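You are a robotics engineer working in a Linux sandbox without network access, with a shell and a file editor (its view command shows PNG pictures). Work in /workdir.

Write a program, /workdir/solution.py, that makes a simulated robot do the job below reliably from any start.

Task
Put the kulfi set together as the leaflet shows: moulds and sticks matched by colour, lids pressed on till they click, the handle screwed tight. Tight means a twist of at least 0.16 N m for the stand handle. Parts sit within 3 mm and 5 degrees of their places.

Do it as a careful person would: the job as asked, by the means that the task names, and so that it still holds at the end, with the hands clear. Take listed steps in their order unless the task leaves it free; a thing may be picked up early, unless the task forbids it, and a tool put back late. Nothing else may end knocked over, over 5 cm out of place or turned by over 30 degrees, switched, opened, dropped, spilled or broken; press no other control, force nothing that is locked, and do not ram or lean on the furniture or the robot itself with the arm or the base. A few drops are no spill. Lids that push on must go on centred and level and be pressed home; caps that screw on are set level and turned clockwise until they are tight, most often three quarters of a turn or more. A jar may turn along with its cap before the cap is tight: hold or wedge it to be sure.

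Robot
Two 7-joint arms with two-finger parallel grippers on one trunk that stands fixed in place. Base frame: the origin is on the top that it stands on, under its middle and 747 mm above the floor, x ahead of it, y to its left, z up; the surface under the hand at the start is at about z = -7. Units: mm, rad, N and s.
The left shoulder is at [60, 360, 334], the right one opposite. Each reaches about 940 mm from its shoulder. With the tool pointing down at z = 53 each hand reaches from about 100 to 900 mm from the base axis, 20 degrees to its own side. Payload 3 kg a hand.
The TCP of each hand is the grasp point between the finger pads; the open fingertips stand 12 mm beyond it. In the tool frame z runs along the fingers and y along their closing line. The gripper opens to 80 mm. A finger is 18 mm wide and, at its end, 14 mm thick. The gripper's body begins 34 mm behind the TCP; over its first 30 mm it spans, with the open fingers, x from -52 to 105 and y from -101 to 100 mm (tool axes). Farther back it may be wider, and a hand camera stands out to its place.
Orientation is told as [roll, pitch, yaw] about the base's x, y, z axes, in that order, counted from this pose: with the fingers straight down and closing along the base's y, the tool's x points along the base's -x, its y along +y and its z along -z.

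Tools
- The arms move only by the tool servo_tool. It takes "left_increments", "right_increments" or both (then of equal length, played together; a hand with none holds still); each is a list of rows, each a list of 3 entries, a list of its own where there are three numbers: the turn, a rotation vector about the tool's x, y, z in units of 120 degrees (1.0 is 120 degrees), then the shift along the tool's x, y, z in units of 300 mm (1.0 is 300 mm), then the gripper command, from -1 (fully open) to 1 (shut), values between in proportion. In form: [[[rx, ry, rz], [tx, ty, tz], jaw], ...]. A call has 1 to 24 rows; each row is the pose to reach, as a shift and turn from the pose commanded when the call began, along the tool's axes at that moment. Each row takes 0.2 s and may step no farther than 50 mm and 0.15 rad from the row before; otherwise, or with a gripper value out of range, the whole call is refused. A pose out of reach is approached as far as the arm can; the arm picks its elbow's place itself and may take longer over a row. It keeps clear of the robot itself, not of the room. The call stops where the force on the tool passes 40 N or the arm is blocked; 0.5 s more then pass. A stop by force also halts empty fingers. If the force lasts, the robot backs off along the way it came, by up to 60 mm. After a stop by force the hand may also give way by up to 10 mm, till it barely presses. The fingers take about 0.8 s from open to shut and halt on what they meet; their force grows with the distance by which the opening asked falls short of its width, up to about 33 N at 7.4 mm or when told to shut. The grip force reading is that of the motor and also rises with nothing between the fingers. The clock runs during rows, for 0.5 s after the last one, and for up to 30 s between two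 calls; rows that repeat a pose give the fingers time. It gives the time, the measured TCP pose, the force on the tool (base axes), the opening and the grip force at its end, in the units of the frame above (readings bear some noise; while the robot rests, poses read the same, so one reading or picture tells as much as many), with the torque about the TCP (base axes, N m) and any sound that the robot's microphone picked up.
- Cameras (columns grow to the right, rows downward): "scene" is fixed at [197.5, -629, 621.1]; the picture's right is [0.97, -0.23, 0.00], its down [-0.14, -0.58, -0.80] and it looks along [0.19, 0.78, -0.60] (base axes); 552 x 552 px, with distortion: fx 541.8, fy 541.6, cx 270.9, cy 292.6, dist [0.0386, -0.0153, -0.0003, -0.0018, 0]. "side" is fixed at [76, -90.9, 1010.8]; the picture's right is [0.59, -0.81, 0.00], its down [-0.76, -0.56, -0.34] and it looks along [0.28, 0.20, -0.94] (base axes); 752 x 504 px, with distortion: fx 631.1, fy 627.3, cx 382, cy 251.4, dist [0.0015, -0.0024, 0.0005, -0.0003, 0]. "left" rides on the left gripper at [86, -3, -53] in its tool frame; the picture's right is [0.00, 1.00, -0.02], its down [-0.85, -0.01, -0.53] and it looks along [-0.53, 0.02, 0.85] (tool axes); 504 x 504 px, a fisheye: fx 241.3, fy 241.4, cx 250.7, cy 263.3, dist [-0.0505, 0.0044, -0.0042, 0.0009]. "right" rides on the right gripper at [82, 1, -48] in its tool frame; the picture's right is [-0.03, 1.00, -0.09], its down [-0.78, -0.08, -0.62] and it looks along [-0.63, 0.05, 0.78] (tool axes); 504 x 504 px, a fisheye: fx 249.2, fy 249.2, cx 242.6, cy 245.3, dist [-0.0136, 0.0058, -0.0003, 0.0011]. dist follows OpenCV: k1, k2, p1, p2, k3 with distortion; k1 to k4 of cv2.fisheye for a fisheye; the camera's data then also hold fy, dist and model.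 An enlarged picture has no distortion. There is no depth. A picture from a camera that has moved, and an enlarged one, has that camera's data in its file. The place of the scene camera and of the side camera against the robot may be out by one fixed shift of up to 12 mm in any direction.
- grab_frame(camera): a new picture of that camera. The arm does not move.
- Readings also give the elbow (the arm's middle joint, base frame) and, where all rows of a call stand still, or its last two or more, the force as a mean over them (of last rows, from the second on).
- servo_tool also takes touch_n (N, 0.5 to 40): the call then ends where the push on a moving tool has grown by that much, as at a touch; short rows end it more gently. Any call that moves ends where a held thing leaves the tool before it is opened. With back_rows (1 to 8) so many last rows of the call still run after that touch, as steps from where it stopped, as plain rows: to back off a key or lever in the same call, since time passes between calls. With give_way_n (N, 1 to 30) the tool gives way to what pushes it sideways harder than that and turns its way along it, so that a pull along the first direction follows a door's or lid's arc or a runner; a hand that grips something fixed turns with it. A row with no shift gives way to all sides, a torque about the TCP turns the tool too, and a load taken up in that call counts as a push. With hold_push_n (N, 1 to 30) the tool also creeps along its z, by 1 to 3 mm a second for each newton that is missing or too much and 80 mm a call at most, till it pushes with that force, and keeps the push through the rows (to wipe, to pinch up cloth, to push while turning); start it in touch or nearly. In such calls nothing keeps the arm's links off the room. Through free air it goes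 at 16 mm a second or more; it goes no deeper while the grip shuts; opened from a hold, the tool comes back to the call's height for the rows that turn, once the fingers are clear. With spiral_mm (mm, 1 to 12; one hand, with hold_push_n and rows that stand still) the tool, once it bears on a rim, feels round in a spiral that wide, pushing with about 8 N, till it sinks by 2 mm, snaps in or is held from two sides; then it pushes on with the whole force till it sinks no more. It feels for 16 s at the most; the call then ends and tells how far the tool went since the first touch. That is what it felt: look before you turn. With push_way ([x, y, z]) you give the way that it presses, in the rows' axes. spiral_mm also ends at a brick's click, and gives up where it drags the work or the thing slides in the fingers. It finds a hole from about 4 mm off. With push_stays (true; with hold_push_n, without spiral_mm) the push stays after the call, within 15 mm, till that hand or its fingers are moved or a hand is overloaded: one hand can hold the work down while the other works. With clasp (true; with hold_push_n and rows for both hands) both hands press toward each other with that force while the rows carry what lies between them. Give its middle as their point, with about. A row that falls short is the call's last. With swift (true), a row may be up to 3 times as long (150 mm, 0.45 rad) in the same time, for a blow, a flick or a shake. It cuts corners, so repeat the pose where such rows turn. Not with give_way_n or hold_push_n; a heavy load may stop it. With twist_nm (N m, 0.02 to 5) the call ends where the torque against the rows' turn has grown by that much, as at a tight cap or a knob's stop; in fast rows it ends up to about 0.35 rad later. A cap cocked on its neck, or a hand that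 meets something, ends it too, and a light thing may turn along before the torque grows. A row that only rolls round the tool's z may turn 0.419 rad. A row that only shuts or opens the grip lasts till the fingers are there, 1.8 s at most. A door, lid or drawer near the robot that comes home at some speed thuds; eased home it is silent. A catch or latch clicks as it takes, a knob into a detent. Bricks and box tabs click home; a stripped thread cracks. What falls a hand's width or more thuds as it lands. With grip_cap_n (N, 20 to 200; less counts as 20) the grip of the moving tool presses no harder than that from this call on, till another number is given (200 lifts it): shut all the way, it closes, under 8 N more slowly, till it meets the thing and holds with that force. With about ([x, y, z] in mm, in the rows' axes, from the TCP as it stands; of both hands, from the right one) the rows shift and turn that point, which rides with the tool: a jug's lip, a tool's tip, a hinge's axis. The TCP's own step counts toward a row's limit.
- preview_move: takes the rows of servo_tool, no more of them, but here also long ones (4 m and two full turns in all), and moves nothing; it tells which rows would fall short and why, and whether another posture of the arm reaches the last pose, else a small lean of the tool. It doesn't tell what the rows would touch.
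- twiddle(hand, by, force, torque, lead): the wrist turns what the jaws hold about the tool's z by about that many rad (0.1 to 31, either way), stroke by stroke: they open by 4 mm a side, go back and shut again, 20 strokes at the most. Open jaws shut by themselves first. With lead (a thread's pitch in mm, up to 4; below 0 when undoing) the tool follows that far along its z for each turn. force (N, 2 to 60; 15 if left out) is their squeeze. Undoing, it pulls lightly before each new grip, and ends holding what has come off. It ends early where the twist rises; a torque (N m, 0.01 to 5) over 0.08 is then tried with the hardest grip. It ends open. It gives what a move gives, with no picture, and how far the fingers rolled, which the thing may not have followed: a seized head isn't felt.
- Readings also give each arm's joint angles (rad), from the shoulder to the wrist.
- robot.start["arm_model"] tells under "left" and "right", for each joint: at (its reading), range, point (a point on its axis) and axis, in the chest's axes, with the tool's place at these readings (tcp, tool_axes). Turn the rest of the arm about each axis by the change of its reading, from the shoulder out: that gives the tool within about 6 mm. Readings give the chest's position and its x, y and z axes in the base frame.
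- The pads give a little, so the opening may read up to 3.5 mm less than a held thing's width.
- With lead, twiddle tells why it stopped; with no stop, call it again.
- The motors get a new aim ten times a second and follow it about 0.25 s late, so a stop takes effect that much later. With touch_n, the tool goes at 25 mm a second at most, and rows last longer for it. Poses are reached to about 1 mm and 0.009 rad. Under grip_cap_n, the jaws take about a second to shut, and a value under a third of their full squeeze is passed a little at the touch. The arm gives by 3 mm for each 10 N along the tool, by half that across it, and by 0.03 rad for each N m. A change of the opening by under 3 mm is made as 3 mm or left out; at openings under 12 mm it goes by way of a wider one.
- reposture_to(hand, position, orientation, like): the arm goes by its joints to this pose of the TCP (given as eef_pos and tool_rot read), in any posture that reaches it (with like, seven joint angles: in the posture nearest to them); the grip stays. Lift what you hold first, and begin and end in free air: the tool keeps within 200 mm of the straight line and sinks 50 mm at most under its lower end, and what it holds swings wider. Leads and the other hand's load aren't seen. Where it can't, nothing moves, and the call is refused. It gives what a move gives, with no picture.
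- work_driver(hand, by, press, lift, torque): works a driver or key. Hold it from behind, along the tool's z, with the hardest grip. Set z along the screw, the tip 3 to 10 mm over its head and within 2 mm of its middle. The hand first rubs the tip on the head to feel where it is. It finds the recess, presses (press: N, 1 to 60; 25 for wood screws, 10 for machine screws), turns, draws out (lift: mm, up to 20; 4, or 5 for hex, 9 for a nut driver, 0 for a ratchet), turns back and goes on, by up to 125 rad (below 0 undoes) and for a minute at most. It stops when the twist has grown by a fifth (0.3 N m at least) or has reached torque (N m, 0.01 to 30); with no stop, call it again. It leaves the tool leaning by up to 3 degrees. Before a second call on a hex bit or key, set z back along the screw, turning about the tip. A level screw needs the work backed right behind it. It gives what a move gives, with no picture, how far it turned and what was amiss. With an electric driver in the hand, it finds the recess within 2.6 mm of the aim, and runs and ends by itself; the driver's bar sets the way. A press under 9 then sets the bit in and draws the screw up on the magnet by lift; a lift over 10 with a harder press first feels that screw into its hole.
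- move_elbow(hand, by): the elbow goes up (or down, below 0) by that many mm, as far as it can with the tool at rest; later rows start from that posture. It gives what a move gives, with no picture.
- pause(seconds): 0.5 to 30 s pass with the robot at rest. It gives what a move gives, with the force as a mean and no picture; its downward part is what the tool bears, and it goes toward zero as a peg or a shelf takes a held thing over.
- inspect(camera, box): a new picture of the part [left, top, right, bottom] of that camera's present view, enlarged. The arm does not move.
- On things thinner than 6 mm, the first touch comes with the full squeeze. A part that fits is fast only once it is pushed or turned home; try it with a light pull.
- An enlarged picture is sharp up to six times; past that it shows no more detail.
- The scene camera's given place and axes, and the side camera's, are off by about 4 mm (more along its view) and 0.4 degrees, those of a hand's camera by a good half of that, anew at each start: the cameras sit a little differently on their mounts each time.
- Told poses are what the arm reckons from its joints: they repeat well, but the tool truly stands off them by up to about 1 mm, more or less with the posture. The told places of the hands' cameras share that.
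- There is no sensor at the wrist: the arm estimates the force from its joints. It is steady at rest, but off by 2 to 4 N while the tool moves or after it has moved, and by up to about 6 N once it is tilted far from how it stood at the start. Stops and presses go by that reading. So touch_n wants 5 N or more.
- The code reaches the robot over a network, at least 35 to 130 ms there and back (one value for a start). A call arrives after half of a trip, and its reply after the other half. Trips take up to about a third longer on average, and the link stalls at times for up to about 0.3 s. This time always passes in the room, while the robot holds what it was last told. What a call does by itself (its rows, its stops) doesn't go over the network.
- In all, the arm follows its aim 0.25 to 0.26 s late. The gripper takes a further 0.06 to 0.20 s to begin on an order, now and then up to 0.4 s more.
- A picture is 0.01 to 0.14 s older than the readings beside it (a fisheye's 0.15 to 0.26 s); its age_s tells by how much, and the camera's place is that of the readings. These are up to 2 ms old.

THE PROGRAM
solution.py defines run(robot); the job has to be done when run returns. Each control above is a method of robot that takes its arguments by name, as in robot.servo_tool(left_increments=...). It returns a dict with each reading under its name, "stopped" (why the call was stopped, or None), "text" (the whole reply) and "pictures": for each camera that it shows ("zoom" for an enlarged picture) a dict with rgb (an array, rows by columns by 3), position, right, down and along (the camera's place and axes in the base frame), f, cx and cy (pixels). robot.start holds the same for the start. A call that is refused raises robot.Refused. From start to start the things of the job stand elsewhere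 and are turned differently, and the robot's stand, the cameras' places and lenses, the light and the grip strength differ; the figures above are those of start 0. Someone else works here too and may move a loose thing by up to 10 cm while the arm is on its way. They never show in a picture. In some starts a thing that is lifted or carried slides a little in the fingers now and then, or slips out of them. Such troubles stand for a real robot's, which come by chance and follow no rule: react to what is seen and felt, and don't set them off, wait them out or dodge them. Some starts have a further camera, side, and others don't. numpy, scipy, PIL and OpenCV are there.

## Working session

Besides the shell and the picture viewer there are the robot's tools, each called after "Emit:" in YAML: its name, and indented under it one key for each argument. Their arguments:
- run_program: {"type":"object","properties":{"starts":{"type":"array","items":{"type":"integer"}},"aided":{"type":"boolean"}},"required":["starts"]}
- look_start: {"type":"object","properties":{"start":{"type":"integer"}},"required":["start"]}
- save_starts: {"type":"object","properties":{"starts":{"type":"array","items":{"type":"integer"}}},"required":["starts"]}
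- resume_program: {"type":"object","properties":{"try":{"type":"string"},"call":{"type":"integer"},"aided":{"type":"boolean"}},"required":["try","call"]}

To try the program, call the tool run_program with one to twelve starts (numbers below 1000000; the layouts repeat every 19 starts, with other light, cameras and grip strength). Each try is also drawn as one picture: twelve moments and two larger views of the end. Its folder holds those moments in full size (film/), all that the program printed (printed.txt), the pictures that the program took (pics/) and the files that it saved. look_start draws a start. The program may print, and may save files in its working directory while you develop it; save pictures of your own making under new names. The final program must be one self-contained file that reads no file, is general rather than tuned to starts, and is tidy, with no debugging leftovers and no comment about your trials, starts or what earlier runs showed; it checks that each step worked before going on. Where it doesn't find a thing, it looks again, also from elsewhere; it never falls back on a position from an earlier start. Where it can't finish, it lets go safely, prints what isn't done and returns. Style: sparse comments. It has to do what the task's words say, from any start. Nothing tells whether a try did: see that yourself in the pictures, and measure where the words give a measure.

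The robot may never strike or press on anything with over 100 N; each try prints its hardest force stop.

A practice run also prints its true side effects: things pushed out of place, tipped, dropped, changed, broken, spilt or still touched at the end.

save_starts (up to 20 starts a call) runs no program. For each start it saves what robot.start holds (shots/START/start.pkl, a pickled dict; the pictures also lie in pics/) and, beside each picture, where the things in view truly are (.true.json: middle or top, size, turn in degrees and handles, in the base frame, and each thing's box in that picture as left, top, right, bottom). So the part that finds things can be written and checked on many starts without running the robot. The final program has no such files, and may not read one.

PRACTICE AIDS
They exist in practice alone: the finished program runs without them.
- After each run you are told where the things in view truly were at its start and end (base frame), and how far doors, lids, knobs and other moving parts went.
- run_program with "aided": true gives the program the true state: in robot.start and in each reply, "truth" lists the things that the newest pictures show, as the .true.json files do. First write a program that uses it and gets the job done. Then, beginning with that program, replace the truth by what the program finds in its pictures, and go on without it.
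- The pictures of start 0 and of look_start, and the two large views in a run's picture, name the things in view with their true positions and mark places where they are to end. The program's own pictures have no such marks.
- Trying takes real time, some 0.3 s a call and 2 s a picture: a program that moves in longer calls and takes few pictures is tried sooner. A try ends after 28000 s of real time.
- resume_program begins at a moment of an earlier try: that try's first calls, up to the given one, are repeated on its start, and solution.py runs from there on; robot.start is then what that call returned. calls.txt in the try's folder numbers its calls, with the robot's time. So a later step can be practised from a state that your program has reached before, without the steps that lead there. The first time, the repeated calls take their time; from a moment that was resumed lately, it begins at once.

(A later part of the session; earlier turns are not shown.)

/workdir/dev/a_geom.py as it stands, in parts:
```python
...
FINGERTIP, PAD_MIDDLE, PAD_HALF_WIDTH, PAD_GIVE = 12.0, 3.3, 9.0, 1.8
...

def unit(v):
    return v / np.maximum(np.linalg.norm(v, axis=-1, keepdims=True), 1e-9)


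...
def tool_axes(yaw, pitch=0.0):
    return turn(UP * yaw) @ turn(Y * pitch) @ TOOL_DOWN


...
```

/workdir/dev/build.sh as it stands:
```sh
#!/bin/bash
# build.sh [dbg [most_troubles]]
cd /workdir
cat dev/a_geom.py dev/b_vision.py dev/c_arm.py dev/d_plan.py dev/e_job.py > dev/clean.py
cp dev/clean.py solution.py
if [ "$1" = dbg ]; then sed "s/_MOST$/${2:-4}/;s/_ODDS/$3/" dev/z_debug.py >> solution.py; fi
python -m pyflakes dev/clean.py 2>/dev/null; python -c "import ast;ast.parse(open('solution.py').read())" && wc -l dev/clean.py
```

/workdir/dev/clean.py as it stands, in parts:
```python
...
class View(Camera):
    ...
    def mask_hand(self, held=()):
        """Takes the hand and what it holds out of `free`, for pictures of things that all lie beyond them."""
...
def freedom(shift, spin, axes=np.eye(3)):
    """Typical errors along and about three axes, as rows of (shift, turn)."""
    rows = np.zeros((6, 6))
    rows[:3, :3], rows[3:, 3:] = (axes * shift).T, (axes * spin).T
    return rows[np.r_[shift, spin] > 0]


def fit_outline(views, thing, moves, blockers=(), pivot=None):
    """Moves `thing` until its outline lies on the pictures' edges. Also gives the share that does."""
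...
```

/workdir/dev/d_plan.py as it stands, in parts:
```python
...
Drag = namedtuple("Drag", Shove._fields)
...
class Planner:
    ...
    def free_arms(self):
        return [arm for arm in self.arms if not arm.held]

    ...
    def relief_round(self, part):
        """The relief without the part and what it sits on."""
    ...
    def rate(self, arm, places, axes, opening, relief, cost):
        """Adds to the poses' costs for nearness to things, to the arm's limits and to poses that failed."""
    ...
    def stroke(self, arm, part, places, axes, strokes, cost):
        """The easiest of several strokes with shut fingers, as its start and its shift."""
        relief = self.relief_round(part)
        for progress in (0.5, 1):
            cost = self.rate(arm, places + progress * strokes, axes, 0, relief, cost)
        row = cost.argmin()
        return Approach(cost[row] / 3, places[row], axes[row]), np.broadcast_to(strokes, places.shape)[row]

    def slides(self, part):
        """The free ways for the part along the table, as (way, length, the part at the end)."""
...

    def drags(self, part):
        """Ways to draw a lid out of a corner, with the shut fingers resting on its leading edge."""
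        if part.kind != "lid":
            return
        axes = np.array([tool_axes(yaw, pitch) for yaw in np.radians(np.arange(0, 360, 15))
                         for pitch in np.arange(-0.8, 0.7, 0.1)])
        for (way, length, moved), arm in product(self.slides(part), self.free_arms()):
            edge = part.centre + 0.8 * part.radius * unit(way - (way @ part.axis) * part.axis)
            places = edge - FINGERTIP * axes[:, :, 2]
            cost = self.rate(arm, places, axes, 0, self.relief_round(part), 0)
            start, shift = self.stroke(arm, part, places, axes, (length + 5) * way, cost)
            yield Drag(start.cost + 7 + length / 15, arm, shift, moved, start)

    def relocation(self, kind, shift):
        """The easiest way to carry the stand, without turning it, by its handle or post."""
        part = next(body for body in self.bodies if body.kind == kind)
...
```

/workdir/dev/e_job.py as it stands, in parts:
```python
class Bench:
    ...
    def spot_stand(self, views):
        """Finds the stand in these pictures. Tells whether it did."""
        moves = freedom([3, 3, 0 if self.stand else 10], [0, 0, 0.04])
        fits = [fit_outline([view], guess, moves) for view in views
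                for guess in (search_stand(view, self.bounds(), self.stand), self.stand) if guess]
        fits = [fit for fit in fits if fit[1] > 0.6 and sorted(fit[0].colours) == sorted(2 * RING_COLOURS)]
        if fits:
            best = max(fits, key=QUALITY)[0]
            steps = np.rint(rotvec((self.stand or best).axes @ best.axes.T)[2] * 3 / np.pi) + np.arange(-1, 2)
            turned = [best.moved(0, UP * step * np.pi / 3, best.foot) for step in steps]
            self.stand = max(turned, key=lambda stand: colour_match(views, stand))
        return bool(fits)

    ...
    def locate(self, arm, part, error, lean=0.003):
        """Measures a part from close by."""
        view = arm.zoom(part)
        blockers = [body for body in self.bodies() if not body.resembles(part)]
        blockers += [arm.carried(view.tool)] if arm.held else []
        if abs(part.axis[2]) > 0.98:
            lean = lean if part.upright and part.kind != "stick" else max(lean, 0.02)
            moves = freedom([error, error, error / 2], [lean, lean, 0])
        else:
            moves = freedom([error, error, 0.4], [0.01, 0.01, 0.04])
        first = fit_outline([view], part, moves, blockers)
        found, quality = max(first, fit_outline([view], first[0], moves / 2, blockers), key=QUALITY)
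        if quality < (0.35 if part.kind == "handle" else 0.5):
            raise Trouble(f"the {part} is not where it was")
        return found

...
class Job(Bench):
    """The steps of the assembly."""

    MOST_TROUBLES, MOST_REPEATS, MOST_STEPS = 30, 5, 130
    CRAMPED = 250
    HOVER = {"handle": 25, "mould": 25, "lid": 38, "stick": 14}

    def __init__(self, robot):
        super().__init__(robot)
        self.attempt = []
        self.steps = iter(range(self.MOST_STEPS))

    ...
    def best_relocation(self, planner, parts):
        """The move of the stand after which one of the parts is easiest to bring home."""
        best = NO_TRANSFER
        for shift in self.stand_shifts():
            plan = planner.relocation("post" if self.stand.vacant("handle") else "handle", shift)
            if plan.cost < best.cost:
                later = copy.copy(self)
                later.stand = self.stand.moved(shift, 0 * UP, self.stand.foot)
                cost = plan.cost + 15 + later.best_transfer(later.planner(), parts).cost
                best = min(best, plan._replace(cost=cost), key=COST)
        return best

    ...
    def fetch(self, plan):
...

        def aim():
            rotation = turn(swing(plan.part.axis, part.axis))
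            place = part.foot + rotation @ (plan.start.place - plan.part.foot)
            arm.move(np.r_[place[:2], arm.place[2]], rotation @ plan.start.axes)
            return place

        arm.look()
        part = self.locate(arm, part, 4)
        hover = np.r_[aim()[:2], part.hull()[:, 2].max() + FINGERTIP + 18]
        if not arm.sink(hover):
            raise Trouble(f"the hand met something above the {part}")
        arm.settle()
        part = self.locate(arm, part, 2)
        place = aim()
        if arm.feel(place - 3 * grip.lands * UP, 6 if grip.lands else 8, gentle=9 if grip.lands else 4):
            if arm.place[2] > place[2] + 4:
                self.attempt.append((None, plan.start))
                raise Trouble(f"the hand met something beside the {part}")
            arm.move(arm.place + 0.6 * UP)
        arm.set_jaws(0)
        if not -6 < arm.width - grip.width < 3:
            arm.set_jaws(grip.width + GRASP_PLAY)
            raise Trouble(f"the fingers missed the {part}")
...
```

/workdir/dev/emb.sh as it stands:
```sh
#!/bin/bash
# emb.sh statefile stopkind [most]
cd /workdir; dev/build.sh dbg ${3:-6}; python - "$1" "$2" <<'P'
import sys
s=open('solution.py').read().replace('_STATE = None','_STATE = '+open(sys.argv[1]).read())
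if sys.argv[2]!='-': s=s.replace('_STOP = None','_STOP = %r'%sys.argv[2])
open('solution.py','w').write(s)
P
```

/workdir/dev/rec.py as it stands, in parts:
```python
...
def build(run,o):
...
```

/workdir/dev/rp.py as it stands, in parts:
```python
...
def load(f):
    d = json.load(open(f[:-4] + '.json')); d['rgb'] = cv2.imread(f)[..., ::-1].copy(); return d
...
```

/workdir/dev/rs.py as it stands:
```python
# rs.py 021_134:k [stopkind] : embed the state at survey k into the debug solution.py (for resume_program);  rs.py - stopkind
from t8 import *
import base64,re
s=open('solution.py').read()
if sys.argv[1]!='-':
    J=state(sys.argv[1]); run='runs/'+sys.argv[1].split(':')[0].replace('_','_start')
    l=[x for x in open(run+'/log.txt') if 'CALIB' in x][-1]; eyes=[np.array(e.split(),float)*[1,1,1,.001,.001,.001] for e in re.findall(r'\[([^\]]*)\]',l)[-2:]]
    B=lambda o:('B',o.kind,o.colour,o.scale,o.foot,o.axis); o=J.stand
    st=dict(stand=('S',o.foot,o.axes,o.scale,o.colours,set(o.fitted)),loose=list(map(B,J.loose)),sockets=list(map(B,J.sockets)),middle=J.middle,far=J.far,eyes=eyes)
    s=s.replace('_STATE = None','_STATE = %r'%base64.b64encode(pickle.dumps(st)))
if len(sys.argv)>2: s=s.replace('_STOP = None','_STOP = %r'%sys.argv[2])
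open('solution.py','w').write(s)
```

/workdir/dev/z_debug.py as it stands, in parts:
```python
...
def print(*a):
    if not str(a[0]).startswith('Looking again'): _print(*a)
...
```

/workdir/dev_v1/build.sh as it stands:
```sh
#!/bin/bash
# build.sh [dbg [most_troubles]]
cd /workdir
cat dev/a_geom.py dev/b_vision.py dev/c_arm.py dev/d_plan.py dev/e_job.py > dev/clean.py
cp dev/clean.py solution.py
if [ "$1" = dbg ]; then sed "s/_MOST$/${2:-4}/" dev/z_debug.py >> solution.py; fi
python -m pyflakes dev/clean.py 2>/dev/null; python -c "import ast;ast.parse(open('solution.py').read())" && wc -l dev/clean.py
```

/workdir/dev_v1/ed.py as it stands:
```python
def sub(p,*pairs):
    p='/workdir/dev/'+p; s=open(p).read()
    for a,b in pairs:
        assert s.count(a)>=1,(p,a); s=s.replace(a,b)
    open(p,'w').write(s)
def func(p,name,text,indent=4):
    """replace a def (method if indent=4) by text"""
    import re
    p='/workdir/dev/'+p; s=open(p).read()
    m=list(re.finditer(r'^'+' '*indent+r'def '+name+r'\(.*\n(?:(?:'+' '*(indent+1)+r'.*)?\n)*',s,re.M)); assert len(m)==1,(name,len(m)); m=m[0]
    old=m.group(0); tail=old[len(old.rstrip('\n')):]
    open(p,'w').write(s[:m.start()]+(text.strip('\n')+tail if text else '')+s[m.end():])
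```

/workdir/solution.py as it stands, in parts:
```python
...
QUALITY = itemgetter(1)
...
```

```bash
cd /workdir && python - <<'E'
import sys; sys.path.insert(0,'dev')
from ed import *
sub('a_geom.py',('''def unit(v):''','''class Hidden(Trouble):
    """What was to be measured lies behind something else."""


def unit(v):'''))
sub('e_job.py',('''        found, quality = max(first, fit_outline''','''        if first[0] is part:
            raise Hidden(f"the {part} is out of sight")
        found, quality = max(first, fit_outline'''),
('''        def aim():
            rotation''','''        def aim(error):
            nonlocal part
            with suppress(Hidden):
                part = self.locate(arm, part, error)
            rotation'''),
('''        part = self.locate(arm, part, 4)
        hover = np.r_[aim()[:2],''','''        hover = np.r_[aim(4)[:2],'''),
('''        part = self.locate(arm, part, 2)
        place = aim()
''','''        place = aim(2)
'''))
func('d_plan.py','drags','''
    def drags(self, part):
        """Ways to draw a lid out of a corner, with the shut fingers in its hollow or else on its leading edge."""
        if part.kind != "lid":
            return
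        axes = np.array([tool_axes(yaw, pitch) for yaw in np.radians(np.arange(0, 360, 15))
                         for pitch in np.arange(-0.8, 0.7, 0.1)])
        holds = (0, 0.8) if part.axis[2] < -0.85 else (0.8,)
        for (way, length, moved), arm, hold in product(self.slides(part), self.free_arms(), holds):
            edge = part.centre + hold * part.radius * unit(way - (way @ part.axis) * part.axis)
            places = edge - FINGERTIP * axes[:, :, 2]
            cost = self.rate(arm, places, axes, 0, self.relief_round(part), 0)
            start, shift = self.stroke(arm, part, places, axes, (length + 10) * way, cost)
            yield Drag(start.cost + 5 + 8 * hold + length / 15, arm, shift, moved, start)
''')
E
dev/emb.sh my/state1012.txt stick 3; sed -i 's/MOST_STEPS = 30, 5, 130/MOST_STEPS = 30, 5, 9/; s/cost = plan.cost + 15 + later/cost = plan.cost + 65 + later/; s/J.mark_out(); J.middle, J.far, J.views, J.secured = \(.*\)$/J.mark_out(); J.middle, J.far, J.views, J.secured = \1; J.far = 515; J.failures = [(J.arms[0], Approach(0, J.loose[-1].foot + 100 * UP, TOOL_DOWN))]/' solution.py; grep -n "J.far = 515" solution.py | cut -c1-60
```

```text
2058 dev/clean.py
2169:        J.mark_out(); J.middle, J.far, J.views, J.secur
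```

Emit:
resume_program:
  try: "036_start1012"
  call: 796
  aided: true

```text
start 1012: the program ran to its end; ended at 1699 s after 237 calls; force stops 0; side effects: none; picture: runs/043_start1012/film.png
truly, at the start (base frame, mm): kulfi stand middle [344.0, 122.0, 41.0], turned -79.0 degrees; yellow kulfi mould middle [200.0, 494.0, 44.0], turned -131.0 degrees; yellow kulfi stick middle [437.0, -87.0, 59.0], turned -91.0 degrees; green kulfi mould middle [333.0, 401.0, 44.0], turned 39.0 degrees; green kulfi stick middle [439.0, -171.0, 59.0], turned -91.0 degrees; pink kulfi mould middle [236.0, 395.0, 44.0], turned -34.0 degrees; pink kulfi stick middle [438.0, -46.0, 59.0], turned -91.0 degrees; yellow kulfi mould middle [317.0, 308.0, 44.0], turned 80.0 degrees; yellow kulfi stick middle [436.0, -212.0, 59.0], turned -91.0 degrees; green kulfi mould middle [289.0, 470.0, 44.0], turned -45.0 degrees; green kulfi stick middle [436.0, -255.0, 59.0], turned -91.0 degrees; pink kulfi mould middle [226.0, 287.0, 44.0], turned 78.0 degrees; pink kulfi stick middle [438.0, -128.0, 59.0], turned -91.0 degrees; stand handle middle [394.0, 371.0, 49.0], turned -118.0 degrees; mould lid middle [361.0, -163.0, 12.0], turned 86.0 degrees; mould lid middle [263.0, -40.0, 12.0], turned -12.0 degrees
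truly, at the end (base frame, mm): kulfi stand middle [289.0, 145.0, 41.0], turned -80.0 degrees; yellow kulfi mould middle [278.0, 204.0, 48.0], turned -104.0 degrees; yellow kulfi stick middle [437.0, -87.0, 59.0], turned -91.0 degrees; green kulfi mould middle [346.0, 124.0, 48.0], turned 54.0 degrees; green kulfi stick middle [439.0, -171.0, 59.0], turned -91.0 degrees; pink kulfi mould middle [337.0, 184.0, 48.0], turned 3.0 degrees; pink kulfi stick middle [438.0, -46.0, 59.0], turned -91.0 degrees; yellow kulfi mould middle [300.0, 85.0, 48.0], turned 58.0 degrees; yellow kulfi stick middle [436.0, -212.0, 59.0], turned -91.0 degrees; green kulfi mould middle [232.0, 165.0, 48.0], turned 166.0 degrees; green kulfi stick middle [437.0, -255.0, 59.0], turned -91.0 degrees; pink kulfi mould middle [242.0, 105.0, 48.0], turned -56.0 degrees; pink kulfi stick middle [438.0, -128.0, 59.0], turned -91.0 degrees; stand handle middle [289.0, 145.0, 116.0], turned 118.0 degrees; mould lid middle [346.0, 124.0, 88.0], turned 49.0 degrees; mould lid middle [278.0, 204.0, 88.0], turned 3.0 degrees
stopped early as asked
calls 237 time 1698.3
```

```bash
cd /workdir && cp dev/clean.py solution.py; cut -c1-170 runs/043_start1012/log.txt | grep -v "refined\|fit locate " | head -50
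```

```text
[39 1321s] SURVEY 6 views 7 of 7 cpu6 stand [418.5 180.3   0.5] | wl~469,100 ps437,-48 ps437,-129 ys434,-212 ys434,-88 gs438,-173 gs436,-255
[63 1366s]   BOOK white lid loose [ 38.  -22.3 -62.4] tilt174.1 
[63 1366s] PLAN RELOCATE blue handle [418.5 180.3  71.2] az1.00 right SHOVE[-130  -40    0] cost66.1/0.0 cpu35
[74 1418s]   fit locate_stand stand q0.88 d[0.5 3.8 0. ] yaw0.1 err[ 0.1 -0.9] tt0
[76 1422s]   feel 8 free left over [-0.1 -0.2  0.3] F [0.1 1.7 0.9]
[77 1423s]   width 32.5 q [0.83, 0.53, 0.17, 1.82, -0.11, 0.8, 0.01]
[80 1432s]   feel 12 free left over [0.  0.5 3.8] F [-1.  -1.4 -8.1]
[116 1474s] SURVEY 6 views 7 of 7 cpu18 stand [289.8 140.9   0.5] | ps437,-47 ps437,-129 ys434,-212 ys435,-88 gs438,-172 gs436,-255 wl~457,99
[136 1521s]   BOOK white lid loose [111.3 -21.4 -62.9] tilt179.2 
[136 1521s] PLAN white lid [458.   98.3  17.2] az-1.00 right lean179 w47.5 cost0.5/0.5 cpu1
[154 1556s]   feel 8 free left over [-0.5  0.1 -0.4] F [ 1.  -0.7 -1.4]
[155 1558s]   width 46.2 q [0.8, 0.69, 0.05, 1.96, -0.1, 0.48, 0.53]
[162 1571s]   fit locate_held white lid q0.61 d[-0.1 -0.6 -0.3] tilt0.6/90.1
[164 1571s]   fit locate_held white lid q0.62 d[ 0.   0.  -0.1] tilt0.1/90.1
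[172 1589s]   width 46.8 q [1.18, -0.18, -0.71, 2.66, 1.9, 1.21, -1.04]
[182 1611s]   !! reposture_to  [[0.262, -0.389, 0.005, 2.508, 0.002, 1.023, 0.265], [-0.023, -0.356, -0.236, 2.527, -0.101, 0.967, -0.185], [460.3, 250.2, 320.7], [465.0,
[188 1619s]   fit locate_held white lid q0.75 d[ 0.3  0.5 -0.7] tilt0.8/0.7
[188 1619s]  STAGE white lid [290.  -55.3   2.5] q [0.67, 0.13, 0.38, 2.48, -0.1, 0.54, 0.09]
[192 1627s]   fit locate_held white lid q0.74 d[0. 0. 0.] tilt0.0/0.3
[194 1630s]   feel 6 touch left over [ 0.6  0.  11.8] F [0.2 1.3 1.1]
[197 1634s] PLAN white lid [290.6 -55.2   6.4] az1.00 right lean0 w14.2 cost0.5/0.0 cpu0
[215 1668s]   feel 6 touch left over [-0.3  0.3  3.2] F [-0.1 -0.1  0. ]
[217 1670s]   width 12.7 q [0.72, 0.32, 0.12, 2.72, -0.36, 0.11, 0.28]
[224 1680s]   fit locate_held white lid q0.79 d[ 0.   0.3 -0.1] tilt0.1/0.2
[224 1680s]   fit locate_stand stand q0.86 d[-0.6  3.3  0. ] yaw0.2 err[ 0.2 -0.8] tt0
[224 1680s]  SEAT white lid 2 q [0.73, 0.19, 0.52, 2.19, -0.13, 0.79, -0.89]
[228 1686s]   fit locate_held white lid q0.79 d[0. 0. 0.] tilt0.0/0.2
[231 1692s]   feel 6 touch left over [0.4 0.3 7.5] F [ 2.6 -0.6  3.3]
[232 1695s]   !! servo_tool  ['heard: snap']
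[232 1695s]   feel 24 touch left over [ 0.6  0.9 17.5] F [ 1.4 -0.1  3.8]
[236 1698s]   fit locate_stand stand q0.91 d[-0.1  0.4  0. ] yaw-0.1 err[ 0.1 -0.4] tt0
[237 1698s]   BOOK white lid home [ 0.1 -0.8 -0.6] tilt0.0 
```

```bash
cd /workdir; cat > dev/ms2.py <<'E'
from t8 import *
out=[]
for run in sorted(glob.glob('runs/02[467]_start*')+glob.glob('runs/03[25]_*')+glob.glob('runs/043*'))[int(sys.argv[1])::2]:
    try: R=[r for r in pickle.load(open(f'{run}/rec.pkl','rb')) if r[0]=='survey']
    except Exception: continue
    for d in R[:1]+R[1:][-1:]:
        T=[t for t in d[3] or [] if t['name']=='kulfi stand']
        if not T: continue
        V,stand,loose,wanted,mid=build(run,d[2])
        for v in V: v.mask_hand()
        m=freedom([3,3,0],[0,0,.04]); near=sorted(V,key=lambda v:np.linalg.norm(v.position-stand.centre))
        F=[stand]+[fit_outline(W,stand,m)[0] for W in (V,near[:1],near[:2])]
        out.append([np.linalg.norm(f.foot[:2]-T[0]['centre'][:2]) for f in F])
np.set_printoptions(precision=1); print(len(out)); print(np.percentile(out,[50,90,100],axis=0))
E
export OMP_NUM_THREADS=1; (python dev/ms2.py 0 & python dev/ms2.py 1; wait); grep -n SURVEY runs/024_start144/log.txt | cut -c1-40 | cat -n | tail -8
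```

```text
36
[[0.8 0.9 0.9 0.8]
 [1.8 1.3 1.4 1.2]
 [2.9 1.9 1.8 2. ]]
40
[[1.3 1.1 1.  0.9]
 [2.5 1.6 1.7 1.6]
 [4.7 2.2 2.4 2.3]]
     1	4:[126 166s] SURVEY 6 views 19 of 19 cpu
     2	131:[464 789s] SURVEY 6 views 11 of 11 c
     3	144:[542 911s] SURVEY 6 views 11 of 11 c
     4	159:[635 1054s] SURVEY 6 views 11 of 11 
     5	212:[845 1406s] SURVEY 6 views 9 of 9 cp
     6	277:[1111 1896s] SURVEY 6 views 7 of 7 c
     7	286:[1181 2031s] SURVEY 6 views 7 of 7 c
     8	297:[1260 2189s] SURVEY 6 views 7 of 7 c
```

```bash
cd /workdir && python - <<'E'
import sys; sys.path.insert(0,'dev')
from ed import *
sub('e_job.py',('''            best = max(fits, key=QUALITY)[0]
''','''            best = max(fits, key=QUALITY)[0]
            if self.stand:
                best = fit_outline(views, best, moves)[0]
'''))
E
dev/build.sh dbg 3; python dev/rs.py 024_144:5 stick; sed -i 's/MOST_STEPS = 30, 5, 130/MOST_STEPS = 30, 5, 9/; s/cost = plan.cost + 15 + later/cost = plan.cost + 65 + later/' solution.py; grep -c "_STATE = b" solution.py
```

```text
2060 dev/clean.py
1
```

Emit:
resume_program:
  try: "024_start144"
  call: 1131
  aided: true

```text
start 144: the program ran to its end; ended at 2785 s after 427 calls; force stops 0; side effects: none; picture: runs/044_start144/film.png
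truly, at the start (base frame, mm): kulfi stand middle [353.0, 92.0, 41.0], turned -71.0 degrees; yellow kulfi mould middle [311.0, 350.0, 44.0], turned 109.0 degrees; yellow kulfi stick middle [436.0, -124.0, 61.0], turned -93.0 degrees; green kulfi mould middle [338.0, 292.0, 44.0], turned -8.0 degrees; green kulfi stick middle [432.0, -216.0, 61.0], turned -93.0 degrees; pink kulfi mould middle [251.0, 297.0, 44.0], turned -101.0 degrees; pink kulfi stick middle [438.0, -79.0, 61.0], turned -93.0 degrees; yellow kulfi mould middle [226.0, 379.0, 44.0], turned -25.0 degrees; yellow kulfi stick middle [430.0, -262.0, 61.0], turned -93.0 degrees; green kulfi mould middle [378.0, 443.0, 44.0], turned -98.0 degrees; green kulfi stick middle [428.0, -308.0, 61.0], turned -93.0 degrees; pink kulfi mould middle [255.0, 487.0, 44.0], turned 119.0 degrees; pink kulfi stick middle [434.0, -170.0, 61.0], turned -93.0 degrees; stand handle middle [458.0, 304.0, 49.0], turned -171.0 degrees; mould lid middle [356.0, -162.0, 9.0], turned -167.0 degrees; mould lid middle [234.0, -90.0, 9.0], turned 134.0 degrees
truly, at the end (base frame, mm): kulfi stand middle [353.0, 94.0, 41.0], turned -72.0 degrees; yellow kulfi mould middle [332.0, 157.0, 48.0], turned 169.0 degrees; yellow kulfi stick middle [434.0, -128.0, 61.0], turned -92.0 degrees; green kulfi mould middle [288.0, 108.0, 48.0], turned -121.0 degrees; green kulfi stick middle [430.0, -219.0, 61.0], turned -92.0 degrees; pink kulfi mould middle [397.0, 144.0, 48.0], turned 11.0 degrees; pink kulfi stick middle [436.0, -82.0, 61.0], turned -92.0 degrees; yellow kulfi mould middle [374.0, 31.0, 48.0], turned -76.0 degrees; yellow kulfi stick middle [428.0, -265.0, 61.0], turned -92.0 degrees; green kulfi mould middle [418.0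, 80.0, 48.0], turned -83.0 degrees; green kulfi stick middle [427.0, -311.0, 61.0], turned -92.0 degrees; pink kulfi mould middle [308.0, 44.0, 48.0], turned 7.0 degrees; pink kulfi stick middle [432.0, -174.0, 61.0], turned -92.0 degrees; stand handle middle [353.0, 94.0, 123.0], turned -47.0 degrees; mould lid middle [288.0, 108.0, 93.0], turned -38.0 degrees; mould lid middle [418.0, 80.0, 93.0], turned 158.0 degrees
Not done: white lid, pink stick, yellow stick, green stick, pink stick, yellow stick, green stick.
calls 427 time 2784.5
```

```bash
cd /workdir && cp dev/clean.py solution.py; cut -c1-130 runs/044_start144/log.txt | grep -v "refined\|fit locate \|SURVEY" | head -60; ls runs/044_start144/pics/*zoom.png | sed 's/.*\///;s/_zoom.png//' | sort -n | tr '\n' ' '
```

```text
[40 1986s] PLAN DRAG white lid [345.5 -44.   -0.5] az1.00 left SHOVE[-28.3 -28.3   0. ] cost17.0/1.8 cpu14
[49 2032s]   width 0.0 q [0.72, 0.16, 0.42, 2.25, -0.72, 1.1, -0.78]
[51 2041s]   feel 6 touch left over [-0.1  0.1 19.8] F [-0.7 -0.8  1.9]
[53 2044s]   feel 6 touch left over [-0.7 -0.5 15.6] F [-1.2  0.   1.8]
[55 2047s]   feel 6 touch left over [ 0.2 -0.5  8. ] F [ 0.3 -0.9  2.7]
[57 2049s]   feel 6 touch left over [-0.1 -0.1  5.3] F [-1.4  0.4  0.7]
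[94 2096s] PLAN DRAG white lid [345.8 -43.7  -0.5] az1.00 right SHOVE[-28.3 -28.3   0. ] cost18.7/2.2 cpu14
[99 2133s]   width 0.0 q [0.15, -0.16, 0.66, 2.61, 0.48, 0.66, -1.68]
[101 2142s]   feel 6 touch left over [-0.3 -0.1 21.3] F [-0.6 -0.9  1.6]
[103 2144s]   feel 6 touch left over [ 0.3 -0.  20.4] F [-0.9 -1.3  2.3]
[105 2146s]   feel 6 touch left over [ 0.8 -0.9 18.8] F [-0.7 -1.4  1.7]
[107 2149s]   feel 6 touch left over [ 0.5 -1.  17.9] F [-0.3 -3.3  3.4]
[144 2194s] PLAN DRAG white lid [348.9 -51.8  -0.5] az1.00 left SHOVE[-15.3 -37.    0. ] cost21.2/3.1 cpu15
[149 2227s]   width 0.0 q [0.73, 0.18, 0.41, 2.23, -0.72, 1.11, -0.77]
[151 2236s]   feel 6 touch left over [-0.8 -1.  19.5] F [-1.2 -2.7  3.8]
[153 2239s]   feel 6 touch left over [-0.3 -1.  16.1] F [ 0.2 -0.2  0.8]
[155 2243s]   feel 6 touch left over [-0.2 -0.9  1.1] F [0.4 0.4 1.3]
[157 2245s]   feel 6 free left over [-0.3 -0.1  1.1] F [-0.6  0.9  3.9]
[159 2247s]   feel 9 touch left over [ 7.2 18.5  2.1] F [-2.6  1.7  4.7]
[195 2292s] PLAN DRAG white lid [322.6 -64.1  -0.5] az1.00 left SHOVE[-49.5 -49.5   0. ] cost19.5/3.6 cpu13
[205 2336s]   width 0.0 q [0.86, 0.13, 0.09, 2.24, -0.04, 0.98, -3.22]
[207 2345s]   feel 6 touch left over [ 1.  -1.5 21.5] F [-0.6 -0.2  1.2]
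[209 2348s]   feel 6 touch left over [ 1.3 -2.  19.4] F [-0.5 -0.4  2.5]
[211 2350s]   feel 6 touch left over [ 1.6 -1.1 18.1] F [-0.9 -1.4  1.9]
[213 2353s]   feel 6 touch left over [ 0.7 -1.2 15.9] F [-1.7 -0.7  1.5]
[271 2452s]   BOOK white lid loose [-18.5 -56.3 -66.8] tilt160.6 
[271 2452s] PLAN DRAG white lid [331.2 -48.4  14.5] az-1.00 right SHOVE[-30.3 -26.1   0. ] cost16.2/2.1 cpu20
[276 2484s]   width 0.0 q [0.26, -0.17, 0.61, 2.63, 0.16, 0.65, -1.1]
[278 2492s]   feel 6 touch left over [-0.3 -0.3 24.8] F [ 1.1 -1.7  1.4]
[280 2494s]   feel 6 touch left over [ 0.  -0.4 22.6] F [ 0.1 -0.1  0.3]
[282 2497s]   feel 6 touch left over [-0.4 -0.1 21.7] F [ 0.4 -1.3  2.3]
[284 2499s]   feel 6 touch left over [ 0.5  0.5 21.1] F [ 0.5 -1.   2.9]
[344 2605s]   BOOK white lid loose [-21.6 -56.3 -66.8] tilt161.5 
[344 2605s] PLAN DRAG white lid [304.  -66.1  14.5] az-1.00 left SHOVE[-54.6 -43.8   0. ] cost15.6/6.5 cpu30
[353 2654s]   width 0.0 q [0.94, 0.13, 0.18, 2.28, -0.68, 1.07, -0.8]
[355 2664s]   feel 6 touch left over [ 0.5 -0.1 15.5] F [-1.   0.3  2.4]
[357 2666s]   feel 6 touch left over [ 0.6 -0.4 15.6] F [-1.9 -0.3  1.5]
[359 2669s]   feel 6 touch left over [-0.2 -0.4 15.5] F [0.  0.6 0.6]
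[361 2671s]   feel 6 touch left over [ 0.6  0.3 15.4] F [-1.  -0.7  2.8]
[363 2673s]   feel 9 touch left over [37.2 30.2  1.7] F [-1.7 -1.3  1.9]
[423 2773s]   BOOK white lid loose [-36.7 -58.6 -67. ] tilt159.6 
1193 1455 1461 1468 1529 1535 1542 1609 1615 1622 
```

```bash
cd /workdir && cat dev/build.sh && wc -l dev/*.py solution.py && awk 'length>120' solution.py | head && diff solution.py dev/clean.py && echo same; ls runs | tail -15
```

```text
#!/bin/bash
# build.sh [dbg [most_troubles]]
cd /workdir
cat dev/a_geom.py dev/b_vision.py dev/c_arm.py dev/d_plan.py dev/e_job.py > dev/clean.py
cp dev/clean.py solution.py
if [ "$1" = dbg ]; then sed "s/_MOST$/${2:-4}/;s/_ODDS/$3/" dev/z_debug.py >> solution.py; fi
python -m pyflakes dev/clean.py 2>/dev/null; python -c "import ast;ast.parse(open('solution.py').read())" && wc -l dev/clean.py
   285 dev/a_geom.py
   501 dev/b_vision.py
   240 dev/c_arm.py
  2060 dev/clean.py
     9 dev/cs.py
   288 dev/d_plan.py
   746 dev/e_job.py
    12 dev/ed.py
     9 dev/ex.py
    14 dev/hb0.py
    10 dev/hb1.py
    14 dev/hb2.py
     9 dev/hb3.py
    18 dev/hbl.py
    22 dev/hs0.py
    17 dev/hs1.py
    26 dev/hs2.py
    16 dev/hs3.py
    10 dev/hs4.py
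     9 dev/hs5.py
    17 dev/hs6.py
    11 dev/hs7.py
    25 dev/kin.py
    11 dev/lf.py
    51 dev/lib0.py
    44 dev/mc.py
    12 dev/mcv.py
    24 dev/mcw.py
    14 dev/mem.py
    19 dev/mo.py
    19 dev/ms.py
    14 dev/ms2.py
    15 dev/oa.py
    13 dev/ov.py
    25 dev/r1.py
    15 dev/r2.py
    19 dev/r3.py
    20 dev/r4.py
     7 dev/r5.py
    44 dev/rec.py
    25 dev/rect.py
    58 dev/rp.py
    12 dev/rs.py
    37 dev/shape.py
    17 dev/sheet.py
    13 dev/sl.py
    36 dev/sq.py
    10 dev/sq2.py
    30 dev/st.py
    12 dev/sv.py
    31 dev/t1.py
     7 dev/t10.py
    14 dev/t11.py
    14 dev/t12.py
    12 dev/t13.py
     6 dev/t14.py
    10 dev/t15.py
    10 dev/t2.py
    31 dev/t3.py
    24 dev/t4.py
    15 dev/t5.py
    12 dev/t6.py
    20 dev/t7.py
    47 dev/t8.py
    20 dev/t9.py
    13 dev/tr.py
    16 dev/tw.py
    12 dev/tw2.py
    16 dev/wall.py
    29 dev/why.py
   127 dev/z_debug.py
  2060 solution.py
  7530 total
same
036_start1012
036_start1013
036_start1014
036_start1015
036_start1016
036_start1017
036_start1018
036_start1019
038_start1011
039_start1012
040_start1012
041_start1012
042_start1012
043_start1012
044_start144
```

```bash
cd /workdir && grep -n "class \|    def \|^def " solution.py | sed -n 1,220p
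```

```text
48:class Trouble(Exception):
52:class Refusal(Trouble):
56:class Hidden(Trouble):
60:def unit(v):
64:def turn(vector):
68:def rotvec(matrix):
72:def swing(a, b):
79:def heading(angle):
83:def eased(count):
88:def tool_axes(yaw, pitch=0.0):
92:def circle(centre, axis, radius, count):
98:def box_points(low, high, spacing):
105:class Body:
108:    def __init__(self, kind, colour, scale, foot, axis=UP):
114:    def __str__(self):
118:    def centre(self):
122:    def top(self):
126:    def upright(self):
130:    def tilt(self):
133:    def at(self, foot, axis=UP):
136:    def laid(self, ground, bearing):
142:    def flat(self):
147:    def resembles(self, other):
151:    def moved(self, shift, spin, pivot):
155:    def contains(self, points, grow):
163:    def overlaps(self, other):
166:    def covers(self, seat):
171:    def hull(self, count=12):
175:    def solids(self):
178:    def outline(self, eye):
210:class Stand:
213:    def __init__(self, foot, yaw, scale, colours):
220:    def centre(self):
224:    def yaw(self):
227:    def point(self, ring, height):
231:    def ring_centres(self):
234:    def seat(self, kind, ring):
239:    def ring_at(self, part):
243:    def vacant(self, kind):
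246:    def ready(self, kind):
250:    def moved(self, shift, spin, pivot):
255:    def hull(self):
258:    def solids(self):
262:    def outline(self, eye):
271:def hand_boxes(opening):
294:def sample(image, pixels):
303:class Camera:
306:    def __init__(self, picture, position, axes):
313:    def bend(self, angle):
318:    def project(self, points):
324:    def rays(self, pixels):
331:class View(Camera):
334:    def __init__(self, picture, position, axes, tool, opening, grey):
341:    def free_pixels(self, raw):
348:    def behind_hand(self, points):
359:    def mask_hand(self, held=()):
368:    def without(self, bodies, margin=1):
375:    def of_held(self, share):
387:    def mask(self, colour, least=0.0, slack=1.0):
395:    def shows(self, points, own, blockers):
404:    def passes(self, points, body, grow, steps):
413:    def edges(self, thing, blockers, reach):
437:    def agreement(self, part):
445:    def off_colour(self, part):
451:    def pixel_size(self, point):
456:def freedom(shift, spin, axes=np.eye(3)):
463:def fit_outline(views, thing, moves, blockers=(), pivot=None):
471:    def placed():
500:def fit_held(view, part, squash, slack):
508:def between_pads(view, part, squash):
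515:def search_held(view, part, squash):
526:def ground_grid(bounds, step, height):
531:def search_stand(view, bounds, known=None):
541:    def vote(image, inside, outside):
569:def colour_match(views, stand):
576:class PartSearch:
585:    def __init__(self, model, views, blockers, background=None):
593:    def prepare(self, view):
606:    def unblocked(self, view, heads):
612:    def coloured(self, heads):
619:    def score(self, heads, axes):
648:    def standing(self, bounds):
661:    def tumbled(self, bounds, hints=()):
671:        def rate(poses):
697:    def refined(self, options):
705:def find_parts(views, wanted, stand, bounds, mistakes, background):
732:def adjust(stand, sightings):
738:    def model(state):
741:    def misses(state):
754:def roughness(views, grid, radius):
767:def find_ledges(views, bodies, bounds, table):
773:def leaflet_foot(views, middle, stand):
787:class Chain:
790:    def __init__(self, model, chest):
798:    def forward(self, joints):
809:    def inverse(self, places, axes):
832:    def wrist_points(self, joints):
839:def picture_pose(picture):
844:class Arm:
847:    def __init__(self, robot, side):
862:    def read(self, reply):
868:    def call(self, control, **arguments):
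880:    def surface(self, opening):
891:    def reach(self, places, axes):
901:    def carried(self, pose=None, as_taken=False):
906:    def attach(self, part, pose):
911:    def bulk(self, axes):
918:    def send(self, poses, **options):
928:    def line(self, place, axes, step=40.0):
933:    def follow(self, poses):
949:    def back_away(self, path):
954:    def move(self, place, axes=None, step=40.0):
957:    def feel(self, place, force=8.0, gentle=0.0):
975:    def sink(self, place):
981:    def twist(self):
985:    def untwist(self):
992:    def twiddle(self, angle, torque):
996:    def set_jaws(self, opening):
1000:    def view(self, picture):
1006:    def settle(self):
1009:    def look(self):
1016:    def zoom(self, thing, margin=7):
1045:def side_grip(part, site, lean, slant=0.0):
1056:def grips(part):
1067:def grip_poses(part, grip, spins):
1074:def easier_pose(arm, part, spin):
1081:class Relief:
1094:    def __init__(self, middle, far, ledges, bodies, free_to=0.0):
1098:    def layer(self, beside, above):
1115:    def cells(self, points):
1119:    def overreach(self, points):
1124:    def backdrop(self, points):
1128:    def admits(self, points):
1133:    def leeway(self, points):
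1138:    def headroom(self, points):
1143:    def wrist_room(self, balls):
1148:    def penalty(self, fingers, rest):
1160:class Planner:
1167:    def __init__(self, arms, relief, failures):
1171:    def free_arms(self):
1175:    def relief_round(self, part):
1184:    def rate(self, arm, places, axes, opening, relief, cost):
1205:    def weigh(self, arm, part, grip, relief):
1214:    def options(self, part, pairs):
1222:    def transfer(self, part, goals):
1238:    def pick_ups(self, part):
1244:    def stroke(self, arm, part, places, axes, strokes, cost):
1252:    def slides(self, part):
1261:    def shoves(self, part):
1275:    def drags(self, part):
1289:    def relocation(self, kind, shift):
1304:    def extended(self, goals, stopovers):
1309:    def delivery(self, arm, goals):
1315:class Bench:
1318:    def __init__(self, robot):
1328:    def bodies(self):
1333:    def relief(self, without=()):
1336:    def travel(self, arm, place, axes):
1362:    def park(self, arm):
1367:    def bring(self, arm, place, axes):
1376:    def overview(self, arm):
1383:    def bounds(self):
1386:    def spot_stand(self, views):
1401:    def find_stand(self):
1412:    def mark_out(self):
1420:    def vantage_poses(self, arm, point, count):
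1439:    def calibrate(self):
1461:    def wanted(self):
1467:    def survey(self):
1481:    def spot_parts(self, views, sure):
1501:    def note_socket(self, part):
1507:    def examine(self, guess):
1529:    def book(self, part):
1542:    def locate(self, arm, part, error, lean=0.003):
1560:    def locate_stand(self, arm, view, error):
1567:    def locate_held(self, arm):
1591:class Job(Bench):
1598:    def __init__(self, robot):
1603:    def planner(self, without=()):
1606:    def free_spots(self, part):
1626:    def goal_sets(self, planner, part):
1640:    def best_transfer(self, planner, parts):
1650:    def best_shove(self, planner, part):
1667:    def best_removal(self, planner, part):
1681:    def elbow_room(self, places):
1684:    def stand_shifts(self):
1706:    def best_relocation(self, planner, parts):
1718:    def choose(self, kind):
1738:    def fetch(self, plan):
1745:        def aim(error):
1781:    def lift(self, arm, part):
1791:    def remove(self, plan):
1796:    def rearrange(self, plan):
1805:    def shove(self, arm, plan):
1814:    def drag(self, arm, plan):
1824:    def carry_stand(self, arm, plan):
1840:    def hand_over(self, giver):
1865:    def deliver(self, arm):
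1889:    def align(self, arm, goal):
1896:    def release(self, arm):
1903:    def set_down(self, arm, spot):
1915:    def depth(self, part):
1919:    def target(self, arm, kind, ring):
1927:    def fit_in(self, arm, ring):
1941:    def push_home(self, arm, place):
1960:    def finish(self, arm, ring):
1974:    def screw_tight(self, arm):
1990:    def assemble(self):
2006:    def put_aside(self, arm):
2016:    def let_go(self, arm):
2024:    def leave(self):
2034:    def run(self):
2059:def run(robot):
```

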